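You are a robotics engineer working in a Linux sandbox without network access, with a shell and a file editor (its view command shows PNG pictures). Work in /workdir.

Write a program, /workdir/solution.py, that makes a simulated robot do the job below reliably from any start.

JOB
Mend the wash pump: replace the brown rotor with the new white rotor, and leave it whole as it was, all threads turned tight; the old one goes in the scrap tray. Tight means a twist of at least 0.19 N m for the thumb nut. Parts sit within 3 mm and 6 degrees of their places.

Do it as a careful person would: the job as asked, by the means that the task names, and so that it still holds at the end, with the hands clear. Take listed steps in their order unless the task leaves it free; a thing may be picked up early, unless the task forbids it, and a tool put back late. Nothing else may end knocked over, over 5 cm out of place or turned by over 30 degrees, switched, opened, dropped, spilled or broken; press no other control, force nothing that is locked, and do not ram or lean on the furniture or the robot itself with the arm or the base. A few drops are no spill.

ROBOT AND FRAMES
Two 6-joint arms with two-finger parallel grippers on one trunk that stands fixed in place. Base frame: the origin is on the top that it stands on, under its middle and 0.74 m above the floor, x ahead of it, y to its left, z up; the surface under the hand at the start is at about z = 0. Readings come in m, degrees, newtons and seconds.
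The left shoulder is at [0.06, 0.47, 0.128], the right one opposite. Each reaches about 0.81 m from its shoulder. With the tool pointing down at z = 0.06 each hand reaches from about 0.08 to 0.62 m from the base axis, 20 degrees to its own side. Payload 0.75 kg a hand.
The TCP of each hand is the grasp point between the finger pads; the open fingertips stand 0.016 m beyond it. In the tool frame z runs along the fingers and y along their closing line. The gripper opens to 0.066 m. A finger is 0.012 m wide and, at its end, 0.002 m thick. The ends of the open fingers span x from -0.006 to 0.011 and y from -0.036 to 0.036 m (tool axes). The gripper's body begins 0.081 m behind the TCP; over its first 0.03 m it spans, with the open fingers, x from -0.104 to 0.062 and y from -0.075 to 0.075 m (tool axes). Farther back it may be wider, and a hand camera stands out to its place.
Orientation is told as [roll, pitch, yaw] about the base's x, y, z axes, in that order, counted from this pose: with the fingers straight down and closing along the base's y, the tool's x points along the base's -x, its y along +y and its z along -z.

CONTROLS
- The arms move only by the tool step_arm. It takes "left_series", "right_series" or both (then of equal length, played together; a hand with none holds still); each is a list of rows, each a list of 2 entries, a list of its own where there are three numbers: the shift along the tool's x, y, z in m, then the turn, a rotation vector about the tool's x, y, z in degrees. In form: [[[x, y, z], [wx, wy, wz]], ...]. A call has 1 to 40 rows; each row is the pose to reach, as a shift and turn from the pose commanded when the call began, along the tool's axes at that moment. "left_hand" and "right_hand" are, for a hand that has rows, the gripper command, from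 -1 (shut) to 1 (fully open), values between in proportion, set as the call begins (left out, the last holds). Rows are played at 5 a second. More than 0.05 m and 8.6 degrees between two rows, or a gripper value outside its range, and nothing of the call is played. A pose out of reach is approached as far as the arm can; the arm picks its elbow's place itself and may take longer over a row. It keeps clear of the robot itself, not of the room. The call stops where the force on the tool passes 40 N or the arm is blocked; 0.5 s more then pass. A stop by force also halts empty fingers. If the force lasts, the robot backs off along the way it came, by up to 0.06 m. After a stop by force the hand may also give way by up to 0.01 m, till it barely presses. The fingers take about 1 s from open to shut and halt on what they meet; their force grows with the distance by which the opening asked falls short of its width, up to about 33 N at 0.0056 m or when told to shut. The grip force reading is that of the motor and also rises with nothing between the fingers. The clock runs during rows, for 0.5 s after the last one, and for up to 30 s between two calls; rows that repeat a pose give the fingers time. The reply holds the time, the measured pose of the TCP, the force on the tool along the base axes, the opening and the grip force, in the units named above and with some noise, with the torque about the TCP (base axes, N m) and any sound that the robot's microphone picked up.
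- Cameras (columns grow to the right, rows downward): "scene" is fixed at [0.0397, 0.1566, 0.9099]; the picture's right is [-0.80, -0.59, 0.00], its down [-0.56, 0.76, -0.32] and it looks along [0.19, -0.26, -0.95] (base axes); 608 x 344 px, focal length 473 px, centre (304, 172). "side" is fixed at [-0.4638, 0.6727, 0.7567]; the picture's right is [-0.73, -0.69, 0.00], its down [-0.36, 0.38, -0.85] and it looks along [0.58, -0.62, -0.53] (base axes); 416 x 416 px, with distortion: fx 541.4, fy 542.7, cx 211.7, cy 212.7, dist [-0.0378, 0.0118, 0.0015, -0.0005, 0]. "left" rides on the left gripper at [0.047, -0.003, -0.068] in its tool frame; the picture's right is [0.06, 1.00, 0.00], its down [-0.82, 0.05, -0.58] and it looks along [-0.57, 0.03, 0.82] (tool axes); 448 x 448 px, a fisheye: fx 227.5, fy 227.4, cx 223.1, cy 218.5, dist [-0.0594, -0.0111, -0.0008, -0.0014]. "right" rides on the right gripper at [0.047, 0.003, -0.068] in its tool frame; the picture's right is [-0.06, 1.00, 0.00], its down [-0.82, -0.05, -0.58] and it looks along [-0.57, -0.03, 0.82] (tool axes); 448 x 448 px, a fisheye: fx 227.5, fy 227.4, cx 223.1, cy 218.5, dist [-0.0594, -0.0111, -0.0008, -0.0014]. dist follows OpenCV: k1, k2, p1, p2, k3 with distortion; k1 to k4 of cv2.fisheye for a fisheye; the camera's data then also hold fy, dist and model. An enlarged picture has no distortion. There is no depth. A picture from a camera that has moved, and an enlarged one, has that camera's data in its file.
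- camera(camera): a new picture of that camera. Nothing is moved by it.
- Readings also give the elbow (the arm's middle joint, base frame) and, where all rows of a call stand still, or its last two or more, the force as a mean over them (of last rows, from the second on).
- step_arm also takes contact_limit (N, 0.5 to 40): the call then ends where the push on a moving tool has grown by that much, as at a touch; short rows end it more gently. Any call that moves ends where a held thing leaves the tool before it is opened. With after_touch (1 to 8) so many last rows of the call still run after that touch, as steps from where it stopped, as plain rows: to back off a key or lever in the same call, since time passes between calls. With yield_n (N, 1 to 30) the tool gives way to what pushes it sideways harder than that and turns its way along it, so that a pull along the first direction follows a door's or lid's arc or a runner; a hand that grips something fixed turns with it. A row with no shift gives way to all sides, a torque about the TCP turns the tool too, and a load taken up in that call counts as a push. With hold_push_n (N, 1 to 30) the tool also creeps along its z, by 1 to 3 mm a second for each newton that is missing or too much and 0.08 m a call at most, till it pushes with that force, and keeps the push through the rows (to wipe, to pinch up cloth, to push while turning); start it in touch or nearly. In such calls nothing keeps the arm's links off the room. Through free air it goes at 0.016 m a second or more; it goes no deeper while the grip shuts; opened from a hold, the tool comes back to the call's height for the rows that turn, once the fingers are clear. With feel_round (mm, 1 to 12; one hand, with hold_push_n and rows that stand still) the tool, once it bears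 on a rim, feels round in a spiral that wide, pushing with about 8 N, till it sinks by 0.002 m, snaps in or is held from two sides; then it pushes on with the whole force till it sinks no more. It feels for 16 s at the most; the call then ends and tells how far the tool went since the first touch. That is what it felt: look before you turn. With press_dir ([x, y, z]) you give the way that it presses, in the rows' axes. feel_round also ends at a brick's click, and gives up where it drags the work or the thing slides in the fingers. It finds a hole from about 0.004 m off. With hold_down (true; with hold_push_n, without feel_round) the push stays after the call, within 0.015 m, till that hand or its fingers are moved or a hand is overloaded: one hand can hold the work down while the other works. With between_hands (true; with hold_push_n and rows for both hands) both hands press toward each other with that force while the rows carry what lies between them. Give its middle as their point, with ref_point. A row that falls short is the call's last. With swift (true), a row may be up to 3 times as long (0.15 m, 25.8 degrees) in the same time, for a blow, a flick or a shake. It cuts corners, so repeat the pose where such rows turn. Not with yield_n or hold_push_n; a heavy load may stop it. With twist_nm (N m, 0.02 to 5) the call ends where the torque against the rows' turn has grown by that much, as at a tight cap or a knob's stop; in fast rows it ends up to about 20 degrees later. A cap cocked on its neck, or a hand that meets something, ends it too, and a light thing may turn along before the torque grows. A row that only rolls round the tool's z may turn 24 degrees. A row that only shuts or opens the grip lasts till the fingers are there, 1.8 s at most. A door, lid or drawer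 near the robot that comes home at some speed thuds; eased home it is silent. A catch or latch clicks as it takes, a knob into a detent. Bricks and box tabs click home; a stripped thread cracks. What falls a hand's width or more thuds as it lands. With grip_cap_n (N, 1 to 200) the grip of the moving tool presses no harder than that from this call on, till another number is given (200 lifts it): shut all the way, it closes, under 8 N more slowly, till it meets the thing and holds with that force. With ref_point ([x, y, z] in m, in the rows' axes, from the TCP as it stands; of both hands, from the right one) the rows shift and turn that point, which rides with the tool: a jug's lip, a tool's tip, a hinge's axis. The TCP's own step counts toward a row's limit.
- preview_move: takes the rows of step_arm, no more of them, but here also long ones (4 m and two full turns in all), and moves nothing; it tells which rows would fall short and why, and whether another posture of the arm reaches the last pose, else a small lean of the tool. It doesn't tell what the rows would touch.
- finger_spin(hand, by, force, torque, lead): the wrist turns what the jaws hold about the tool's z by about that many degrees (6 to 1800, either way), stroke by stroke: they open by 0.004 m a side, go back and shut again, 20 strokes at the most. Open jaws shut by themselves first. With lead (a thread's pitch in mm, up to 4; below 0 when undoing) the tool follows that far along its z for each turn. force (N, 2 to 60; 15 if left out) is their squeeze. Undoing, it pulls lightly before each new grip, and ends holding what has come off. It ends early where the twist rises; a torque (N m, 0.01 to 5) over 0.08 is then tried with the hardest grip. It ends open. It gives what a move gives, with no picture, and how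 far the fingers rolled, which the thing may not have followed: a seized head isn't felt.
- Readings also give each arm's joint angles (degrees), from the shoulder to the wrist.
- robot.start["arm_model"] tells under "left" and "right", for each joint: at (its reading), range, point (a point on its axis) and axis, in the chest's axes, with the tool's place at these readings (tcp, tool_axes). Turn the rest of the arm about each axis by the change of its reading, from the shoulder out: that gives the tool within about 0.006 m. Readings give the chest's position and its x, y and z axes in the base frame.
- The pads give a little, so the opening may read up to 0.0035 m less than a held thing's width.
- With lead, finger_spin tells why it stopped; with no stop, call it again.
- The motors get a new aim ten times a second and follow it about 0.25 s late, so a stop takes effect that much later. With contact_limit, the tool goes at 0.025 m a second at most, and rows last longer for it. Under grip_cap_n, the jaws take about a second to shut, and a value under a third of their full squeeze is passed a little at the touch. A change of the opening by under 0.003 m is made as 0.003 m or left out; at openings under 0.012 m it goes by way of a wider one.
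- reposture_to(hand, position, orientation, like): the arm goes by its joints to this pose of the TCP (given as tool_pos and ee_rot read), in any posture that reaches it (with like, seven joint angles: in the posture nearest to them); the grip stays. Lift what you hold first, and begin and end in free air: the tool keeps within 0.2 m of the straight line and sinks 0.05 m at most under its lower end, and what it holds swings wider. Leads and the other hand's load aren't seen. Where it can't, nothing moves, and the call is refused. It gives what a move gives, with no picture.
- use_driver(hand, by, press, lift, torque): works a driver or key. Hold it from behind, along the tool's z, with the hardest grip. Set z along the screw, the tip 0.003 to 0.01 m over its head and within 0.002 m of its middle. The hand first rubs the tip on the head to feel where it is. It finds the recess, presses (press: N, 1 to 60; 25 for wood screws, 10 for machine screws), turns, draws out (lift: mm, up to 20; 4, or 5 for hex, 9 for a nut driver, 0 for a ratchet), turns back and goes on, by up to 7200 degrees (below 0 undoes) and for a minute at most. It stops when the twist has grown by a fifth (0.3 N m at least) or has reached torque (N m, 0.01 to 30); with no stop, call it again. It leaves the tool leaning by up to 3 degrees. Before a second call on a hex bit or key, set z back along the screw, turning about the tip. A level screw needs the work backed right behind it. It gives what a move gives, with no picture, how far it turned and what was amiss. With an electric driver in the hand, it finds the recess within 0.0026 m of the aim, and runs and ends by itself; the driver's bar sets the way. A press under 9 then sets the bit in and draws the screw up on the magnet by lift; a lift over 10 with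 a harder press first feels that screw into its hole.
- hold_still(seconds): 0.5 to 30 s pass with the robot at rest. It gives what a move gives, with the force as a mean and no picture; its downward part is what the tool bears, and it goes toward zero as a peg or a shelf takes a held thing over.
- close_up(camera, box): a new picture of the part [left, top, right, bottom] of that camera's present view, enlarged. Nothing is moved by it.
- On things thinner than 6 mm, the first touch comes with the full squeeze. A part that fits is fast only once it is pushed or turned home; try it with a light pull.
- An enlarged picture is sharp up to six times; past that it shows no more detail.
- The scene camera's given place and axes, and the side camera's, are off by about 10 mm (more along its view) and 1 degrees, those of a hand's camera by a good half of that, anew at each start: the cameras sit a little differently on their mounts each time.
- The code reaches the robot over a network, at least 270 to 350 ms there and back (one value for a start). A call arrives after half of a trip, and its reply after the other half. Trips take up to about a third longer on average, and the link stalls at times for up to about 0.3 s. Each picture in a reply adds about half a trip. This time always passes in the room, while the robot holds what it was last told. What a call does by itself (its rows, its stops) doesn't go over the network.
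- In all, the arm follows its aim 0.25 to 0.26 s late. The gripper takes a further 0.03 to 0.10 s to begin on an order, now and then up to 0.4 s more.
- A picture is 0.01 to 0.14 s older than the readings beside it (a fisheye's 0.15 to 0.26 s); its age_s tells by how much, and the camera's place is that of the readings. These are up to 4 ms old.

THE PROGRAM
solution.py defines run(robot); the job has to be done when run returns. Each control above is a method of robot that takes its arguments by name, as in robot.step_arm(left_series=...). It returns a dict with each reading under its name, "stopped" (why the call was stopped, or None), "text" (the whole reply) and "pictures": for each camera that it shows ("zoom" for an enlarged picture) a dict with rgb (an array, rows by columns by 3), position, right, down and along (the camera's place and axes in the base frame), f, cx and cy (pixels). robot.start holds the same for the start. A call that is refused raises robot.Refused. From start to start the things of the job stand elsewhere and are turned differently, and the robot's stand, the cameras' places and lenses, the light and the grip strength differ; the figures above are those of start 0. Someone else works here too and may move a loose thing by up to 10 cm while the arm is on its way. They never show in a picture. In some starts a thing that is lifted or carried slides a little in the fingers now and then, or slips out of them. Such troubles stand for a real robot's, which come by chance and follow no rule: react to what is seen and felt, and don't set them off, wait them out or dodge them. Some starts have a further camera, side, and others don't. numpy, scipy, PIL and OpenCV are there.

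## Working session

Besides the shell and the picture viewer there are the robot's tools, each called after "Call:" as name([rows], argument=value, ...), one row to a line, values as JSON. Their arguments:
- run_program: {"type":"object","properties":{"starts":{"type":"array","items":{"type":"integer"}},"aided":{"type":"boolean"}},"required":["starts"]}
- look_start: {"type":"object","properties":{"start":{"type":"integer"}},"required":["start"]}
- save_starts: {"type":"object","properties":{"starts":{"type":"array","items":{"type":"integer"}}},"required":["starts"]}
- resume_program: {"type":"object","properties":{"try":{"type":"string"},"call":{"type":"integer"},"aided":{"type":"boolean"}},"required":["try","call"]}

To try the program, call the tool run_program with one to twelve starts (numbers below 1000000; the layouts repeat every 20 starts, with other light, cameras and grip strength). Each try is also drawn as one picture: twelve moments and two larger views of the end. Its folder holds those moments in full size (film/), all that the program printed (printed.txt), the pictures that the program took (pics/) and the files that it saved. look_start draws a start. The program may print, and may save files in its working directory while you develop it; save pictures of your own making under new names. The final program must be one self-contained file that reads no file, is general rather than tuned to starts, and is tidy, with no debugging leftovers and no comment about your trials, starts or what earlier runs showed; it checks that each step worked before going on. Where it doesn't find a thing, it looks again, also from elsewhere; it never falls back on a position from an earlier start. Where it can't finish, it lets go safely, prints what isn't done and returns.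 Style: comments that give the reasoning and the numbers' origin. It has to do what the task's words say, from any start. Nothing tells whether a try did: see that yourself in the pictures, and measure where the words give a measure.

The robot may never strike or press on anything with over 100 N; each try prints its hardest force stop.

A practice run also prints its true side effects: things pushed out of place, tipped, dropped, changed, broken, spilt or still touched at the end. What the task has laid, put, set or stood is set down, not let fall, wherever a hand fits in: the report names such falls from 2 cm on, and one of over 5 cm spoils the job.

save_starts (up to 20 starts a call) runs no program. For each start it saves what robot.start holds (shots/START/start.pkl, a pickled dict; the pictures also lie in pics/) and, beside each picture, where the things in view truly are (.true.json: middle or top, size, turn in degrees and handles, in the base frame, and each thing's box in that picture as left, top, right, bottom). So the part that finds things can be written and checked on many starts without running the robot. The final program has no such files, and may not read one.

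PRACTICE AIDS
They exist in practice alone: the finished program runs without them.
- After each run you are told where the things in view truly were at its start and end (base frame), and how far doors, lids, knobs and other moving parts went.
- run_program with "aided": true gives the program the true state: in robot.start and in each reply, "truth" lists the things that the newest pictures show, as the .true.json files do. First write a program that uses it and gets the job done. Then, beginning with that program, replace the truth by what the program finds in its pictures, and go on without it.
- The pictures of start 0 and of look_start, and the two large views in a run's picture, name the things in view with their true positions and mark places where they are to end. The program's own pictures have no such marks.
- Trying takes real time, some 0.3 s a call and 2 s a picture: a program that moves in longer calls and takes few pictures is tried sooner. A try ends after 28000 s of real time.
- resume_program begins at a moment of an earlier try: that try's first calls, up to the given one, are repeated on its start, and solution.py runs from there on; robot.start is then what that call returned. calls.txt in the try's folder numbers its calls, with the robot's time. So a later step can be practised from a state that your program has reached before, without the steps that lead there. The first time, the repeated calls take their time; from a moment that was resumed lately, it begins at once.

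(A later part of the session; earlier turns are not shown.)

```bash
cd /workdir && ls && wc -l src/*.py && cat src/10_geometry.py src/20_picture.py
```

```text
dev
pics
runs
shots
solution.py
src
start0
summ.py
   91 src/10_geometry.py
  285 src/20_picture.py
  279 src/30_parts.py
  304 src/40_arm.py
  188 src/50_bench.py
  219 src/60_job.py
  544 src/70_mend.py
 1910 total
from contextlib import suppress
from functools import partial

import cv2
import numpy as np
from scipy.spatial.transform import Rotation

# ---------------------------------------------------------------------------
# Frames. Lengths are in mm and angles in degrees; a pose is a 4 x 4 matrix.
# ---------------------------------------------------------------------------

UP = np.array([0.0, 0.0, 1.0])
FINGERS_DOWN = np.diag([-1.0, 1.0, -1.0])   # the tool's axes at roll = pitch = yaw = 0


def turn(vector):
    return cv2.Rodrigues(np.radians(np.array(vector, float)))[0]


def turn_vector(matrix):
    return Rotation.from_matrix(matrix[:3, :3]).as_rotvec(degrees=True)


def pose(place=(0, 0, 0), axes=np.eye(3)):
    matrix = np.eye(4)
    matrix[:3, :3], matrix[:3, 3] = axes, place
    return matrix


def inverse(matrix):
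    return pose(-matrix[:3, :3].T @ matrix[:3, 3], matrix[:3, :3].T)


def carry(matrix, points):
    return np.asarray(points, float) @ matrix[:3, :3].T + matrix[:3, 3]


def nudge(six):
    """The pose for a shift and a rotation vector."""
    return pose(six[:3], turn(six[3:]))


def six_of(matrix):
    return np.r_[matrix[:3, 3], turn_vector(matrix)]


def gap(target, actual):
    """The shift and the turn, in the outer frame's axes, that lead from one pose to another."""
    return np.r_[target[:3, 3] - actual[:3, 3], turn_vector(target[:3, :3] @ actual[:3, :3].T)]


def bridged(matrix, six):
    return pose(matrix[:3, 3] + six[:3], turn(six[3:]) @ matrix[:3, :3])


def pointing_down(place, yaw=0.0):
    return pose(place, turn([0, 0, yaw]) @ FINGERS_DOWN)


def shifted(matrix, by):
    return pose(matrix[:3, 3] + by, matrix[:3, :3])


def upright(place, yaw=0.0):
    return pose(place, turn([0, 0, yaw]))


def yaw_of(matrix):
    """The yaw of a part or of a tool that points down; both have y level."""
    return np.degrees(np.arctan2(-matrix[0, 1], matrix[1, 1]))


def tilt_of(matrix):
    """How far a part's axis is from upright; 180 less the slant of a tool."""
    return np.degrees(np.arccos(np.clip(matrix[2, 2], -1, 1)))


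def unit(vectors):
    vectors = np.asarray(vectors, float)
    return vectors / (np.linalg.norm(vectors, axis=-1, keepdims=True) + 1e-12)


def length(vector):
    return float(np.linalg.norm(vector))


def swing(start, end):
    """The shortest rotation that takes one direction to another."""
    axis = np.cross(start, end)
    return turn(unit(axis) * np.degrees(np.arctan2(length(axis), np.dot(start, end))))


# ---------------------------------------------------------------------------
# Pictures, and fitting a known outline to their edges.
# ---------------------------------------------------------------------------

TIP = 15.0   # how far the fingertips stand beyond the TCP

# Each edge is sought in the mix of red, green and blue that shows it best.
LIGHT, YELLOW, RED, BLUE = range(4)
MIXES = np.array([[1 / 3, 1 / 3, 1 / 3], [0.5, 0.5, -1], [1, -1, 0], [-1, 0, 1]], np.float32)


def bench_grey(rgb):
    """The colour of the grey bench, which fills much of any wide picture."""
    pixels = rgb[::3, ::3].reshape(-1, 3).astype(float)
    top = pixels.max(1)
    grey = pixels[(top > 60) & (top - pixels.min(1) < 0.2 * top)]
    return np.median(grey, axis=0) if len(grey) > 50 else np.full(3, 120.0)


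class Picture:
    """A picture in units of the bench's grey, with its lens."""

    def __init__(self, data, grey):
        self.rgb = (data["rgb"] / grey).astype(np.float32)
        self.mixes = self.rgb @ MIXES.T
        self.size = np.array(self.rgb.shape[1::-1])
        self.told = pose(1000 * np.asarray(data["position"]),
                         turn(turn_vector(np.stack([data[k] for k in ("right", "down", "along")], 1))))
        self.focal = np.array([data["f"], data.get("fy", data["f"])])
        self.centre = np.array([data["cx"], data["cy"]]) - 0.5   # pixel centres lie at halves
        self.fisheye = data["dist"] if data.get("model") == "fisheye" else None
        self.pose = self.told   # where the camera truly was, as far as that is known
        self.hand = None        # for a hand's camera: its pose in the tool's frame, and the opening

    def bend(self, angle):
        k = self.fisheye
        return angle * (1 + k[0] * angle ** 2 + k[1] * angle ** 4 + k[2] * angle ** 6 + k[3] * angle ** 8)

    def pixels(self, points):
        """Where points in the camera's frame appear."""
        points = np.asarray(points, float)
        if self.fisheye is None:
            flat = points[..., :2] / np.maximum(points[..., 2:], 1e-3)
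        else:
            out = np.linalg.norm(points[..., :2], axis=-1, keepdims=True) + 1e-9
            angle = np.arctan2(out, points[..., 2:])
            flat = points[..., :2] / out * np.where(angle < 1.3, self.bend(angle), 9.0)   # the formula folds back far out
        return flat * self.focal + self.centre

    def rays(self, pixels):
        """The directions, in the camera's frame, that pixels look along."""
        flat = (np.asarray(pixels, float) - self.centre) / self.focal
        if self.fisheye is None:
            return unit(np.concatenate([flat, np.ones_like(flat[..., :1])], -1))
        angles = np.linspace(0, 1.3, 200)
        angle = np.interp(np.linalg.norm(flat, axis=-1, keepdims=True), self.bend(angles), angles)
        return np.concatenate([unit(flat) * np.sin(angle), np.cos(angle)], -1)

    def inside(self, pixels, border=2):
        within = ((pixels >= border) & (pixels <= self.size - 1 - border)).all(-1)
        if self.fisheye is not None:   # its picture is round, and the rim's edge is no edge of a thing
            within &= np.linalg.norm(pixels - self.centre, axis=-1) < self.size[0] / 2 - border
        return within

    def sample(self, image, pixels):
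        grid = pixels.reshape(len(pixels), -1, 2).astype(np.float32)
        values = cv2.remap(image, grid[..., 0], grid[..., 1], cv2.INTER_LINEAR, borderMode=cv2.BORDER_REPLICATE)
        return values.reshape(pixels.shape[:-1] + image.shape[2:])

    def read(self, image, points):
        """An image's values at points of the room, and which of these are in view."""
        points = carry(inverse(self.pose), points)
        pixels = self.pixels(points)
        return self.sample(image, pixels), self.inside(pixels) & self.clear(points)

    def clear(self, rays):
        """Which rays pass well over the fingertips or between them."""
        if self.hand is None:
            return np.ones(rays.shape[:-1], bool)
        mount, width = self.hand
        rays = rays @ mount[:3, :3].T
        x, y, _ = np.moveaxis(mount[:3, 3] + rays * (TIP - mount[2, 3]) / np.maximum(rays[..., 2:], 1e-3), -1, 0)
        return (rays[..., 2] > 0) & ((x > 12) | (np.abs(y) < width / 2 - 5))

    def tint(self, name):
        """1 where the picture has a colour, else 0. Hues are taken relative to brightness."""
        light, _, red, blue = np.moveaxis(cv2.GaussianBlur(self.mixes, (0, 0), 0.6), -1, 0)
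        warm, red = -blue / (light + 0.03), red / (light + 0.03)
        window = 2 * int(np.clip(55 * self.focal[0] / self.pose[2, 3], 10, 127)) + 1   # some 110 mm of the bench
        surround = cv2.medianBlur(np.clip(100 * light, 0, 255).astype(np.uint8), window) / 100
        return {"yellow": (warm > 0.7) & (red < 0.6 * warm),    # brass, the label and the tray: warm 1.2
                "red": (red > 0.45) & (red > 0.6 * warm),       # the motor's coil: red 0.8
                "tan": (warm > 0.3) & (warm < 0.9) & (red < 0.6 * warm),
                "blue": warm < -0.35,
                "white": (light > np.maximum(1.1, 1.25 * surround)) & (np.abs(warm) < 0.3),   # the new rotor: light 1.5
                "black": (light < 0.45) & (np.abs(warm) < 0.4),
                "grey": (light > 0.5) & (light < 1.3) & (np.abs(warm) < 0.2) & (np.abs(red) < 0.12)
                }[name].astype(np.float32)


# An outline is an array with a row for each edge point: its place, the edge's
# direction, the direction to the side where the mix is higher, the mix, the
# least step that counts as an edge, and 1 if either side may be the higher.

def edge_rows(points, along, higher, mix, step, either=False):
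    rows = np.zeros((len(points), 12))
    rows[:, :3], rows[:, 3:6], rows[:, 6:9], rows[:, 9:] = points, along, higher, (mix, step, either)
    return rows


def line(start, end, higher, mix=LIGHT, step=0.1, either=False, spacing=2.0):
    start, end = np.array(start, float), np.array(end, float)
    count = max(2, int(length(end - start) / spacing))
    points = start + np.outer((np.arange(count) + 0.5) / count, end - start)
    return edge_rows(points, unit(end - start), higher, mix, step, either)


def circle(centre, radius, inner, mix=LIGHT, step=0.1, count=60, toward=None, span=90):
    """A level circle. inner is +1 where its inside is higher, -1 where lower, 0 if not known.

    With toward, only the arc within span degrees of that direction is given.
    """
    angles = np.arange(count) * 2 * np.pi / count
    out = np.stack([np.cos(angles), np.sin(angles), 0 * angles], 1)
    if toward is not None:
        out = out[out[:, :2] @ unit(toward[:2]) >= np.cos(np.radians(span))]
    return edge_rows(centre + radius * out, np.cross(UP, out), -out * (inner or 1), mix, step, inner == 0)


def flanks(start, end, radius, eye, inner, mix=LIGHT, step=0.1):
    """The two sides of a rod as the eye sees them."""
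    start, end = np.array(start, float), np.array(end, float)
    axis = unit(end - start)
    to_eye = eye - start - axis * (axis @ (eye - start))
    rows = [np.zeros((0, 12))]
    for side in (-1, 1) if length(to_eye) > 1.3 * radius else ():
        out = turn(axis * side * np.degrees(np.arccos(radius / length(to_eye)))) @ unit(to_eye)
        rows.append(line(start + radius * out, end + radius * out, -out * (inner or 1), mix, step, inner == 0, 1.5))
    return np.vstack(rows)


def drum(radius, low, high, eye, inner, mix=LIGHT, step=0.1, y=0.0):
    """The silhouette of an upright cylinder: the far rim of a face that shows, else its near rim."""
    to_eye = eye - (0, y, 0)
    wall = np.degrees(np.arccos(min(1.0, radius / (length(to_eye[:2]) + 1e-6))))
    rows = [flanks((0, y, low), (0, y, high), radius, eye, inner, mix, step)]
    for z, shows in ((low, eye[2] < low), (high, eye[2] > high)):
        rows.append(circle((0, y, z), radius, inner, mix, step, int(20 + 2.5 * radius),
                           -to_eye if shows else to_eye, 180 - wall if shows else wall))
    return np.vstack(rows)


def hidden(points, eye, solids, beyond=False):
    """Which points lie behind solids, or with beyond, in front of them.

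    Solids are upright slabs with round ends: (x0, y0, x1, y1, radius, low, high).
    """
    covered = np.zeros(len(points), bool)
    ray = points - eye if beyond else eye - points
    rise = np.where(np.abs(ray[:, 2]) < 1e-6, 1e-6, ray[:, 2])
    for x0, y0, x1, y1, radius, low, high in solids:
        ends = np.clip((np.array([[low], [high]]) - points[:, 2]) / rise, 0, 1)
        shares = np.linspace(ends[0], ends[1], 16)
        flat = points[:, :2] + shares[..., None] * ray[:, :2] - (x0, y0)
        spine = np.array([x1 - x0, y1 - y0], float)
        flat = flat - np.clip(flat @ spine / (spine @ spine + 1e-9), 0, 1)[..., None] * spine
        covered |= (np.linalg.norm(flat, axis=-1).min(0) < radius) & (np.abs(ends[1] - ends[0]) > 1e-4)
    return covered


def distances(points, solids):
    """How far points lie outside solids."""
    least = np.full(len(points), np.inf)
    for x0, y0, x1, y1, radius, low, high in solids:
        flat, spine = points[:, :2] - (x0, y0), np.array([x1 - x0, y1 - y0], float)
        flat = flat - np.clip(flat @ spine / (spine @ spine + 1e-9), 0, 1)[:, None] * spine
        outside = np.stack([np.linalg.norm(flat, axis=1) - radius, np.maximum(low - points[:, 2], points[:, 2] - high)])
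        least = np.minimum(least, np.linalg.norm(np.maximum(outside, 0), axis=0) + np.minimum(outside.max(0), 0))
    return least


def in_picture(picture, rows, view):
    """Pixels of an outline under the pose view, and the normals toward the higher side."""
    points = carry(view, rows[:, :3])
    pixels = picture.pixels(points)
    along = unit(picture.pixels(points + 0.1 * rows[:, 3:6] @ view[:3, :3].T) - pixels)
    higher = picture.pixels(points + 0.1 * rows[:, 6:9] @ view[:3, :3].T) - pixels
    normals = along[:, ::-1] * (1, -1)
    return pixels, normals * np.sign((normals * higher).sum(1))[:, None]


def best_shift(picture, rows, view, reach):
    """The shift in the picture, within reach pixels, that lays most of an outline on edges."""
    pixels, normals = in_picture(picture, rows, view)
    smooth = cv2.GaussianBlur(picture.mixes, (0, 0), 1.5)
    slopes = [cv2.Sobel(smooth, cv2.CV_32F, *order, ksize=3, scale=0.5) for order in ((1, 0), (0, 1))]
    steps = np.arange(-reach, reach + 1, 2 if reach > 12 else 1)
    shifts = np.stack(np.meshgrid(steps, steps), -1).reshape(-1, 2)
    votes = np.zeros(len(shifts))
    for pixel, normal, (mix, step, either) in zip(pixels, normals, rows[:, 9:]):
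        at = np.rint(pixel + shifts).astype(int)
        seen = picture.inside(at)
        x, y = at[seen].T
        rise = normal[0] * slopes[0][y, x, int(mix)] + normal[1] * slopes[1][y, x, int(mix)]
        beside = np.abs(normal[1] * slopes[0][y, x, int(mix)] - normal[0] * slopes[1][y, x, int(mix)])
        votes[seen] += np.clip(((np.abs(rise) if either else rise) - 1.5 * beside) / (2 * step), 0, 1)
    votes *= 1 - 0.1 * (shifts ** 2).sum(1) / reach ** 2   # of two like places, the nearer
    return shifts[np.argmax(votes)]


def nearest_edges(picture, rows, pixels, normals, spread):
    """How far along each normal the edge lies, and whether there is one."""
    offsets = np.arange(-2.5 * spread - 2, 2.5 * spread + 2.01, 0.5)
    along = normals[:, ::-1] * (1, -1)
    grid = pixels[:, None] + offsets[:, None] * normals[:, None]
    values = sum(picture.sample(picture.mixes, grid + k * along[:, None]) for k in (-1, 0, 1)) / 3
    values = np.take_along_axis(values, rows[:, 9].astype(int)[:, None, None], 2)[..., 0]
    rises = (values[:, 6:] + values[:, 5:-1] - values[:, 1:-5] - values[:, :-6]) / 2
    rises = np.where(rows[:, 11:] > 0, np.abs(rises), rises) / rows[:, 10:11]
    before, here, after = rises[:, :-2], rises[:, 1:-1], rises[:, 2:]
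    offsets = offsets[4:-4]
    worth = np.where((here >= before) & (here > after) & (here > 1), np.sqrt(np.abs(here)), 0)
    best = np.argmax(worth * np.exp(-0.5 * (offsets / spread) ** 2), 1)
    pick = np.arange(len(rows)), best
    vertex = 0.5 * (before[pick] - after[pick]) / np.minimum(before[pick] - 2 * here[pick] + after[pick], -1e-6)
    return offsets[best] + 0.5 * np.clip(vertex, -1, 1), worth[pick] > 0


class Fit:
    """The pose of a known outline in the camera's frame.

    outline(view) gives the edge points that can be seen under that pose. slack
    tells how far off the guess may be (shift and turn in the part's own axes,
    one standard deviation). The guess is first moved bodily by up to reach
    pixels, then drawn to ever nearer edges by robust least squares. The true
    edges may stray from the outline by rough millimetres, as a knurl does.
    """

    def __init__(self, picture, outline, guess, slack, reach, rough):
        self.view, self.share, self.count = guess, 0.0, 0
        stray = max(1.0, rough * picture.focal[0] / length(guess[:3, 3]))
        self.doubt = np.array(slack, float)
        prior = np.diag(1 / np.maximum(self.doubt, 1e-4) ** 2)
        state = np.zeros(6)
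        for spread in ([None, 8] if reach else []) + [max(spread, 1.5 * stray - 0.5) for spread in (6, 4, 3, 2, 1.5, 1, 1)]:
            rows = outline(self.view)
            pixels, normals = in_picture(picture, rows, self.view)
            seen = picture.inside(pixels, 3)
            if seen.sum() < 8:
                self.share = 0.0
                return
            rows, pixels, normals = rows[seen], pixels[seen], normals[seen]
            if spread is None:
                gaps, found = normals @ best_shift(picture, rows, self.view, reach), np.ones(len(rows), bool)
            else:
                gaps, found = nearest_edges(picture, rows, pixels, normals, spread)
            targets = pixels + gaps[:, None] * normals

            def misses(six):
                return ((picture.pixels(carry(guess @ nudge(six), rows[:, :3])) - targets) * normals).sum(1)

            for _ in range(4):
                miss = misses(state)
                slope = np.stack([(misses(state + 1e-3 * e) - miss) / 1e-3 for e in np.eye(6)], 1)
                # Neighbouring points share their errors, so each counts as good to about a pixel.
                weight = found / (1 + (miss / (0.5 * (spread or 99))) ** 2) / (spread or 3) ** 2
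                normal = slope.T @ (weight[:, None] * slope) + prior
                state = state - np.linalg.solve(normal, slope.T @ (weight * miss) + prior @ state)
            self.view = guess @ nudge(state)
            self.rows, self.targets, self.miss = rows, targets, misses(state)
            self.matched = found & (np.abs(self.miss) < 1.2 * stray)
            self.count, self.share = int(self.matched.sum()), float(self.matched.mean())
            self.covariance = np.linalg.inv(normal)
            self.doubt = np.sqrt(np.diag(self.covariance))


def best_fit(picture, outline, guess, slack, reach=0, depths=(0,), rough=0.1):
    """A fit that is sought farther afield, and from nearer and farther guesses, while too few edges match."""
    best = Fit(picture, outline, guess, slack, 0, rough)
    for depth in depths:
        if best.share < 0.8 and (reach or depth):
            fit = Fit(picture, outline, shifted(guess, depth * unit(guess[:3, 3])), slack, reach, rough)
            best = fit if fit.share > best.share else best
    return best
```

```bash
cd /workdir && cat src/30_parts.py
```

```text
# ---------------------------------------------------------------------------
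# The fingers and the pump's parts, as measured from enlarged pictures.
# ---------------------------------------------------------------------------

PAD_MIDDLE = 3.0   # how far the middle of the pads lies from the wrist's axis, along the tool's x


def finger_outline(width):
    """The end of each finger and the two edges that run back from it, in the tool's frame."""
    rows = []
    for side in (-1, 1):
        y = side * width / 2
        rows += [line((-1, y, TIP), (7.3, y, TIP), (0, -side, 0), spacing=0.6),
                 line((-2.2, y + 0.1 * side, TIP - 1), (-9.7, y + 2.13 * side, TIP - 22), (0, -side, 0), spacing=1),
                 line((8.33, y + 2.38 * side, TIP - 1), (12.55, y + 11.35 * side, TIP - 22), (1, 0, 0), spacing=1)]
    return np.vstack(rows)


def behind_fingers(points, width):
    """Which points, in the tool's frame with the eye's place first, the fingers hide."""
    eye, points = points[0], points[1:]
    covered = np.zeros(len(points), bool)
    for z in np.arange(TIP + 0.5, -45, -2.0):
        back = TIP - z
        x, y, _ = (eye + (points - eye) * ((z - eye[2]) / np.maximum(points[:, 2:] - eye[2], 1e-3))).T
        covered |= ((points[:, 2] > z) & (x > -3 - 0.36 * back) & (x < 9.3 + 0.2 * back)
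                    & (np.abs(y) > width / 2 - 0.8 + 0.1 * back) & (np.abs(y) < width / 2 + 3.2 + 0.45 * back))
    return covered


def lowest_tip(tool, width):
    return carry(tool, hand_points(width)[:18])[:, 2].min()


def hand_points(width):
    """Points all over the fingers, the camera and the gripper's body, in the tool's frame."""
    points = []
    for back in np.arange(0, 96, 6):
        inner, outer = width / 2 + 0.1 * back, min(width / 2 + 2.5 + 0.43 * back, 75)
        points += [(x, side * y, TIP - back) for side in (-1, 1) for y in (inner, (inner + outer) / 2, outer)
                   for x in np.linspace(-2 - 0.36 * back, 8.3 + 0.2 * back, 3)]
    points += [(x, y, z) for x in (32, 47, 64) for y in (-15, 0, 15) for z in (-60, -72)]
    points += [(x, y, -81) for x in np.linspace(-104, 62, 15) for y in np.linspace(-75, 75, 13)]
    points += [(x, y, z) for x in np.linspace(-104, 70, 6) for y in np.linspace(-75, 75, 6) for z in (-111, -150)]
    return np.array(points)


class Thing:
    """Something with known edges and a known bulk, and the pose at which it was last seen."""

    solids = []
    rough = 0.1      # how far its true edges stray from the outline
    lost_at = None   # while its pose is unknown: where it was last

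    def __init__(self, name, pose=None):
        self.name, self.pose = name, pose

    def edges(self, eye):
        raise NotImplementedError

    def unhidden(self, rows, eye, beyond=False):
        """The edges that the thing itself does not hide; with beyond, those that do not have it behind them."""
        cores = [(*spine, radius - 0.8, low + 0.8, high - 0.8) for *spine, radius, low, high in self.solids]
        return rows[~hidden(rows[:, :3], eye, cores, beyond)]

    def outline(self, eye):
        return self.unhidden(self.edges(eye), eye)

    def refined(self, picture, view):
        return view

    @property
    def span(self):
        """How far it reaches from its axis."""
        return max(np.hypot(x, y) + radius for x0, y0, x1, y1, radius, _, _ in self.solids for x, y in ((x0, y0), (x1, y1)))

    def skin(self, margin=0.0):
        """Points round the rims of the solids, 64 for each."""
        round_about = circle((0, 0, 0), 1, 1, count=16)[:, :3]
        return np.vstack([(x, y, z) + (radius + margin) * round_about for x0, y0, x1, y1, radius, low, high in self.solids
                          for x, y in ((x0, y0), (x1, y1)) for z in (low, high)])


class Leaflet(Thing):
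    """An A3 board that leans back by 27 degrees. The origin is in the middle of its foot, x away from the robot."""

    # Steps that stand 15 mm proud of its face and sides, since only the fixed camera measures it.
    solids = [(x, -205, x, 205, 20, 0, min(2 * x + 10, 280)) for x in range(5, 200, 14)]


class Plate(Thing):
    """The fixed plate with its cradle. The origin is on the bench under the rotor, x toward the outlet."""

    solids = [(-66, y, 66, y, 9, 0, 8) for y in np.linspace(-66, 66, 12)] + [(-28, y, 28, y, 9, 0, 26) for y in (-36, 36)]

    def outline(self, eye):
        """The yellow label, the four screws and the black cradle."""
        rows = [line((-73.2, -50, 8), (-73.2, 50, 8), (1, 0, 0), YELLOW, 0.25),
                line((-61.1, -50, 8), (-61.1, 50, 8), (-1, 0, 0), YELLOW, 0.25)]
        for side in (-1, 1):
            rows.append(line((-72, 50 * side, 8), (-63, 50 * side, 8), (0, -side, 0), YELLOW, 0.25, spacing=1))
            z = 8 if side * eye[1] > 44.6 else 26   # the foot of a wall that faces the eye, else its top
            rows.append(line((-36, 44.6 * side, z), (36, 44.6 * side, z), (0, side, 0), LIGHT, 0.15))
            for end in (-1, 1):
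                rows.append(circle((66 * end, 66 * side, 8.5), 4.05, -1, LIGHT, 0.08, 24))
                z = 8 if end * eye[0] > 36.6 else 26
                rows.append(line((36.6 * end, 32 * side, z), (36.6 * end, 44 * side, z), (end, 0, 0), LIGHT, 0.15, spacing=1))
        return np.vstack(rows)


STUDS = (52.0, -52.0)   # their y on the motor


class Motor(Thing):
    """The motor, which lies loose in the cradle with about 0.6 mm of play. Its frame is like the plate's."""

    solids = ([(0, 0, 0, 0, 31, 44, 58), (0, -52, 0, 52, 10, 52, 58), (0, 0, 0, 0, 18.2, 58, 63),
               (-40, -10, -40, 10, 10.5, 12, 42), (-25, -10, -25, 10, 10.5, 12, 42), (-60, -7, -60, 7, 4, 28, 32)]
              + [(0, y, 0, y, 3, 58, 102) for y in STUDS])

    def edges(self, eye):
        """The red seal, the sides of the red coil, and the studs."""
        rows = [circle((0, 0, 58), 27.63, 1, RED, 0.1, 70), circle((0, 0, 58), 24.97, -1, RED, 0.1, 70)]
        for y in STUDS:
            side = np.sign(y)
            if side * eye[1] < 17:
                rows.append(line((-46, 20.7 * side, 38.6), (-26, 20.7 * side, 38.6), (0, -side, 0), RED, 0.1, spacing=1))
            rows.append(flanks((0, y, 60), (0, y, 90), 2.85, eye, 0, LIGHT, 0.04))
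        return np.vstack(rows)


class Part(Thing):
    """A part that comes off. Its frame has the origin in its foot and z up its axis.

    radius and height are those of the round body that the fingers take, waist is
    where their tips go, seat is the foot's height in the pump, and entry tells how
    far above its seat the part first meets what guides it. Its first tint is the
    one it is sought by, and heart is the height at which that colour is centred.
    """

    rests = (0, 90, 180)   # the tilts at which it can lie on a flat top
    symmetry = 0      # the least spin after which it looks the same; 0 for any
    grip = None       # while it is held: its pose in the tool's frame

    @property
    def middle(self):
        return carry(self.pose, (0, 0, self.height / 2))

    @property
    def top(self):
        return np.r_[self.middle[:2], carry(self.pose, self.skin())[:, 2].max()]

    @property
    def stands(self):
        return tilt_of(self.pose) < 10

    @property
    def level(self):
        """Its pose without the few degrees of tilt that a fit leaves on a part that stands."""
        return upright(self.middle - self.height / 2 * UP, yaw_of(self.pose)) if self.stands else self.pose

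    @property
    def lean(self):
        """While it is held: the angle between its axis and the fingers."""
        return 180 - tilt_of(self.grip)

    def colours(self, picture):
        return np.max([picture.tint(name) for name in self.tints], 0)

    def lose(self):
        self.lost_at, self.pose = self.middle, None

    def hold(self, lean, spin):
        """The tool's pose in the part's frame, leaning about the line along which the fingers close.

        From the side, the tips must pass well beyond the axis, and the pads' middle must lie on it.
        """
        axes = turn([0, 0, spin]) @ turn([0, -lean, 0]) @ FINGERS_DOWN
        sideways = np.sin(np.radians(lean)) ** 2
        return pose((0, 0, self.waist + 3), axes) @ pose((-PAD_MIDDLE * sideways, 0, 3 + 3 * sideways - TIP))

    def landing(self, slant):
        """Its pose on the bench, over the origin, as upright as a hand that slants by so much can hold it."""
        axes = turn(unit(np.cross(UP, self.grip[2, :3])) * max(0.0, self.lean - slant))
        return pose(np.r_[-axes[:2, 2] * self.height / 2, -(self.skin() @ axes[2]).min()], axes)

    def distinct(self, poses, count):
        """The numbers of the first few poses that differ by more than 20 degrees in a way that shows."""
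        axes, kept = [0, 2] if self.symmetry == 360 else [2], []
        for number, candidate in enumerate(poses):
            if len(kept) < count and all(np.abs(candidate - poses[k])[:3, axes].max() > 0.35 for k in kept):
                kept.append(number)
        return kept

    def attitudes(self):
        """Every way it might lie, some 15 degrees apart."""
        spins = range(0, 360, 20) if self.symmetry == 360 else [0]
        return [turn([0, 0, yaw]) @ turn([tilt, 0, 0]) @ turn([0, 0, spin]) for tilt in range(0, 181, 15) for spin in spins
                for yaw in np.linspace(0, 360, max(1, round(24 * np.sin(np.radians(tilt)))), endpoint=False)]


class Nut(Part):
    tints, heart = ["yellow"], 8
    radius, height, waist, seat, entry = 12.2, 14, 5.5, 96, 6
    solids = [(0, 0, 0, 0, 12.2, 4, 14), (0, 0, 0, 0, 7, 0, 4)]
    rough = 0.35

    def edges(self, eye):
        """The knurl and the boss under it against the background, the bore, and from below the boss's rim."""
        rows = [self.unhidden(np.vstack([drum(12.2, 4.3, 13.7, eye, 1, YELLOW, 0.12), drum(7, 0.2, 4, eye, 1, YELLOW, 0.12)]), eye, True)]
        if abs(eye[2] - 7) > 0.3 * length(eye):
            rows.append(circle((0, 0, 14 * (eye[2] > 0)), 3.2, -1, LIGHT, 0.03, 30))
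        if eye[2] < -0.6 * length(eye):
            rows.append(drum(7, 0, 3, eye, 0, LIGHT, 0.03))
        return np.vstack(rows)


class Ring(Part):
    tints, heart = ["blue"], 12.5
    radius, height, waist, seat, entry = 23.0, 25, 14, 58, 20
    solids = [(0, 0, 0, 0, 23, 0, 25)]
    symmetry = 60

    def edges(self, eye):
        rows = [drum(22.95, 0.2, 24.5, eye, 1, BLUE, 0.1)]
        if eye[2] > 25:
            rows.append(circle((0, 0, 25), 8.85, -1, BLUE, 0.1, 50, eye, 100))
        elif eye[2] < 0:
            rows.append(circle((0, 0, 0), 19, -1, LIGHT, 0.05, 80, eye, 100))
        return np.vstack(rows)

    def refined(self, picture, view):
        """The spin, from the six dark windows in its wall; they are 19 degrees wide."""
        eye = inverse(view)[:3, 3]
        if length(eye[:2]) < 35:
            return view
        angles = np.degrees(np.arctan2(eye[1], eye[0])) + np.arange(-45, 45.1, 0.5)
        wall = np.array([[turn([0, 0, angle]) @ (23, 0, z) for z in (11, 13.5, 16)] for angle in angles])
        shade = picture.sample(picture.mixes, picture.pixels(carry(view, wall)))[..., LIGHT].mean(1)
        rise = np.gradient(cv2.GaussianBlur(shade, (0, 0), 1.5).ravel())
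        spins = np.arange(-30, 30, 0.5)
        off = (angles - spins[:, None]) % 60 - 30   # from the nearest window's middle
        votes = (np.exp(-(off - 9.5) ** 2 / 2) - np.exp(-(off + 9.5) ** 2 / 2)) @ rise
        return view @ upright((0, 0, 0), spins[np.argmax(votes)])


class Rotor(Part):
    heart, rests = 38, (0, 75, 180)
    radius, height, waist, seat, entry = 17.0, 46, 37, 32, 31
    solids = [(0, 0, 0, 0, 17, 32, 46), (0, 0, 0, 0, 9.5, 0, 28)]

    def __init__(self, name, *tints):
        super().__init__(name)
        self.tints = tints

    def edges(self, eye):
        """The dark stem, the rims of the impeller, which is open at the side, and its eye."""
        inner, mix = (1, LIGHT) if "white" in self.tints else (0, YELLOW)
        rows = [drum(9.5, 0.3, 27.5, eye, -1, LIGHT, 0.08)]
        for z, shows in ((45.8, eye[2] > 46), (32.2, eye[2] < 32)):
            rows.append(circle((0, 0, z), 17, inner, mix, 0.04, 64, -eye if shows else eye, 110 if shows else 60))
        if eye[2] > 46:
            rows.append(circle((0, 0, 45.8), 7.4, -1, LIGHT, 0.08, 44, eye, 120))
        return np.vstack(rows)


class Housing(Part):
    tints, heart, rests = ["black"], 20, (0, 90, 120)
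    radius, height, waist, seat, entry = 14.6, 56, 41, 58, 44
    solids = [(0, 0, 0, 0, 28.75, 0, 32), (0, 0, 0, 0, 14.9, 32, 56), (0, -52, 0, 52, 2, 0, 30),
              (20, -8.7, 52, -8.7, 9, 8, 25)] + [(0, y, 0, y, 8, 0, 32) for y in STUDS]
    symmetry = 360

    def edges(self, eye):
        rows = np.vstack([drum(28.75, 0, 32, eye, -1, LIGHT, 0.04), drum(14.85, 33, 55.5, eye, -1, LIGHT, 0.04),
                          flanks((30, -8.7, 16.5), (52, -8.7, 16.5), 8.9, eye, -1, LIGHT, 0.04)]
                         + [drum(8, 0, 31.8, eye, -1, LIGHT, 0.04, y) for y in STUDS])
        return self.unhidden(rows, eye, beyond=True)   # black on black shows no edge
```

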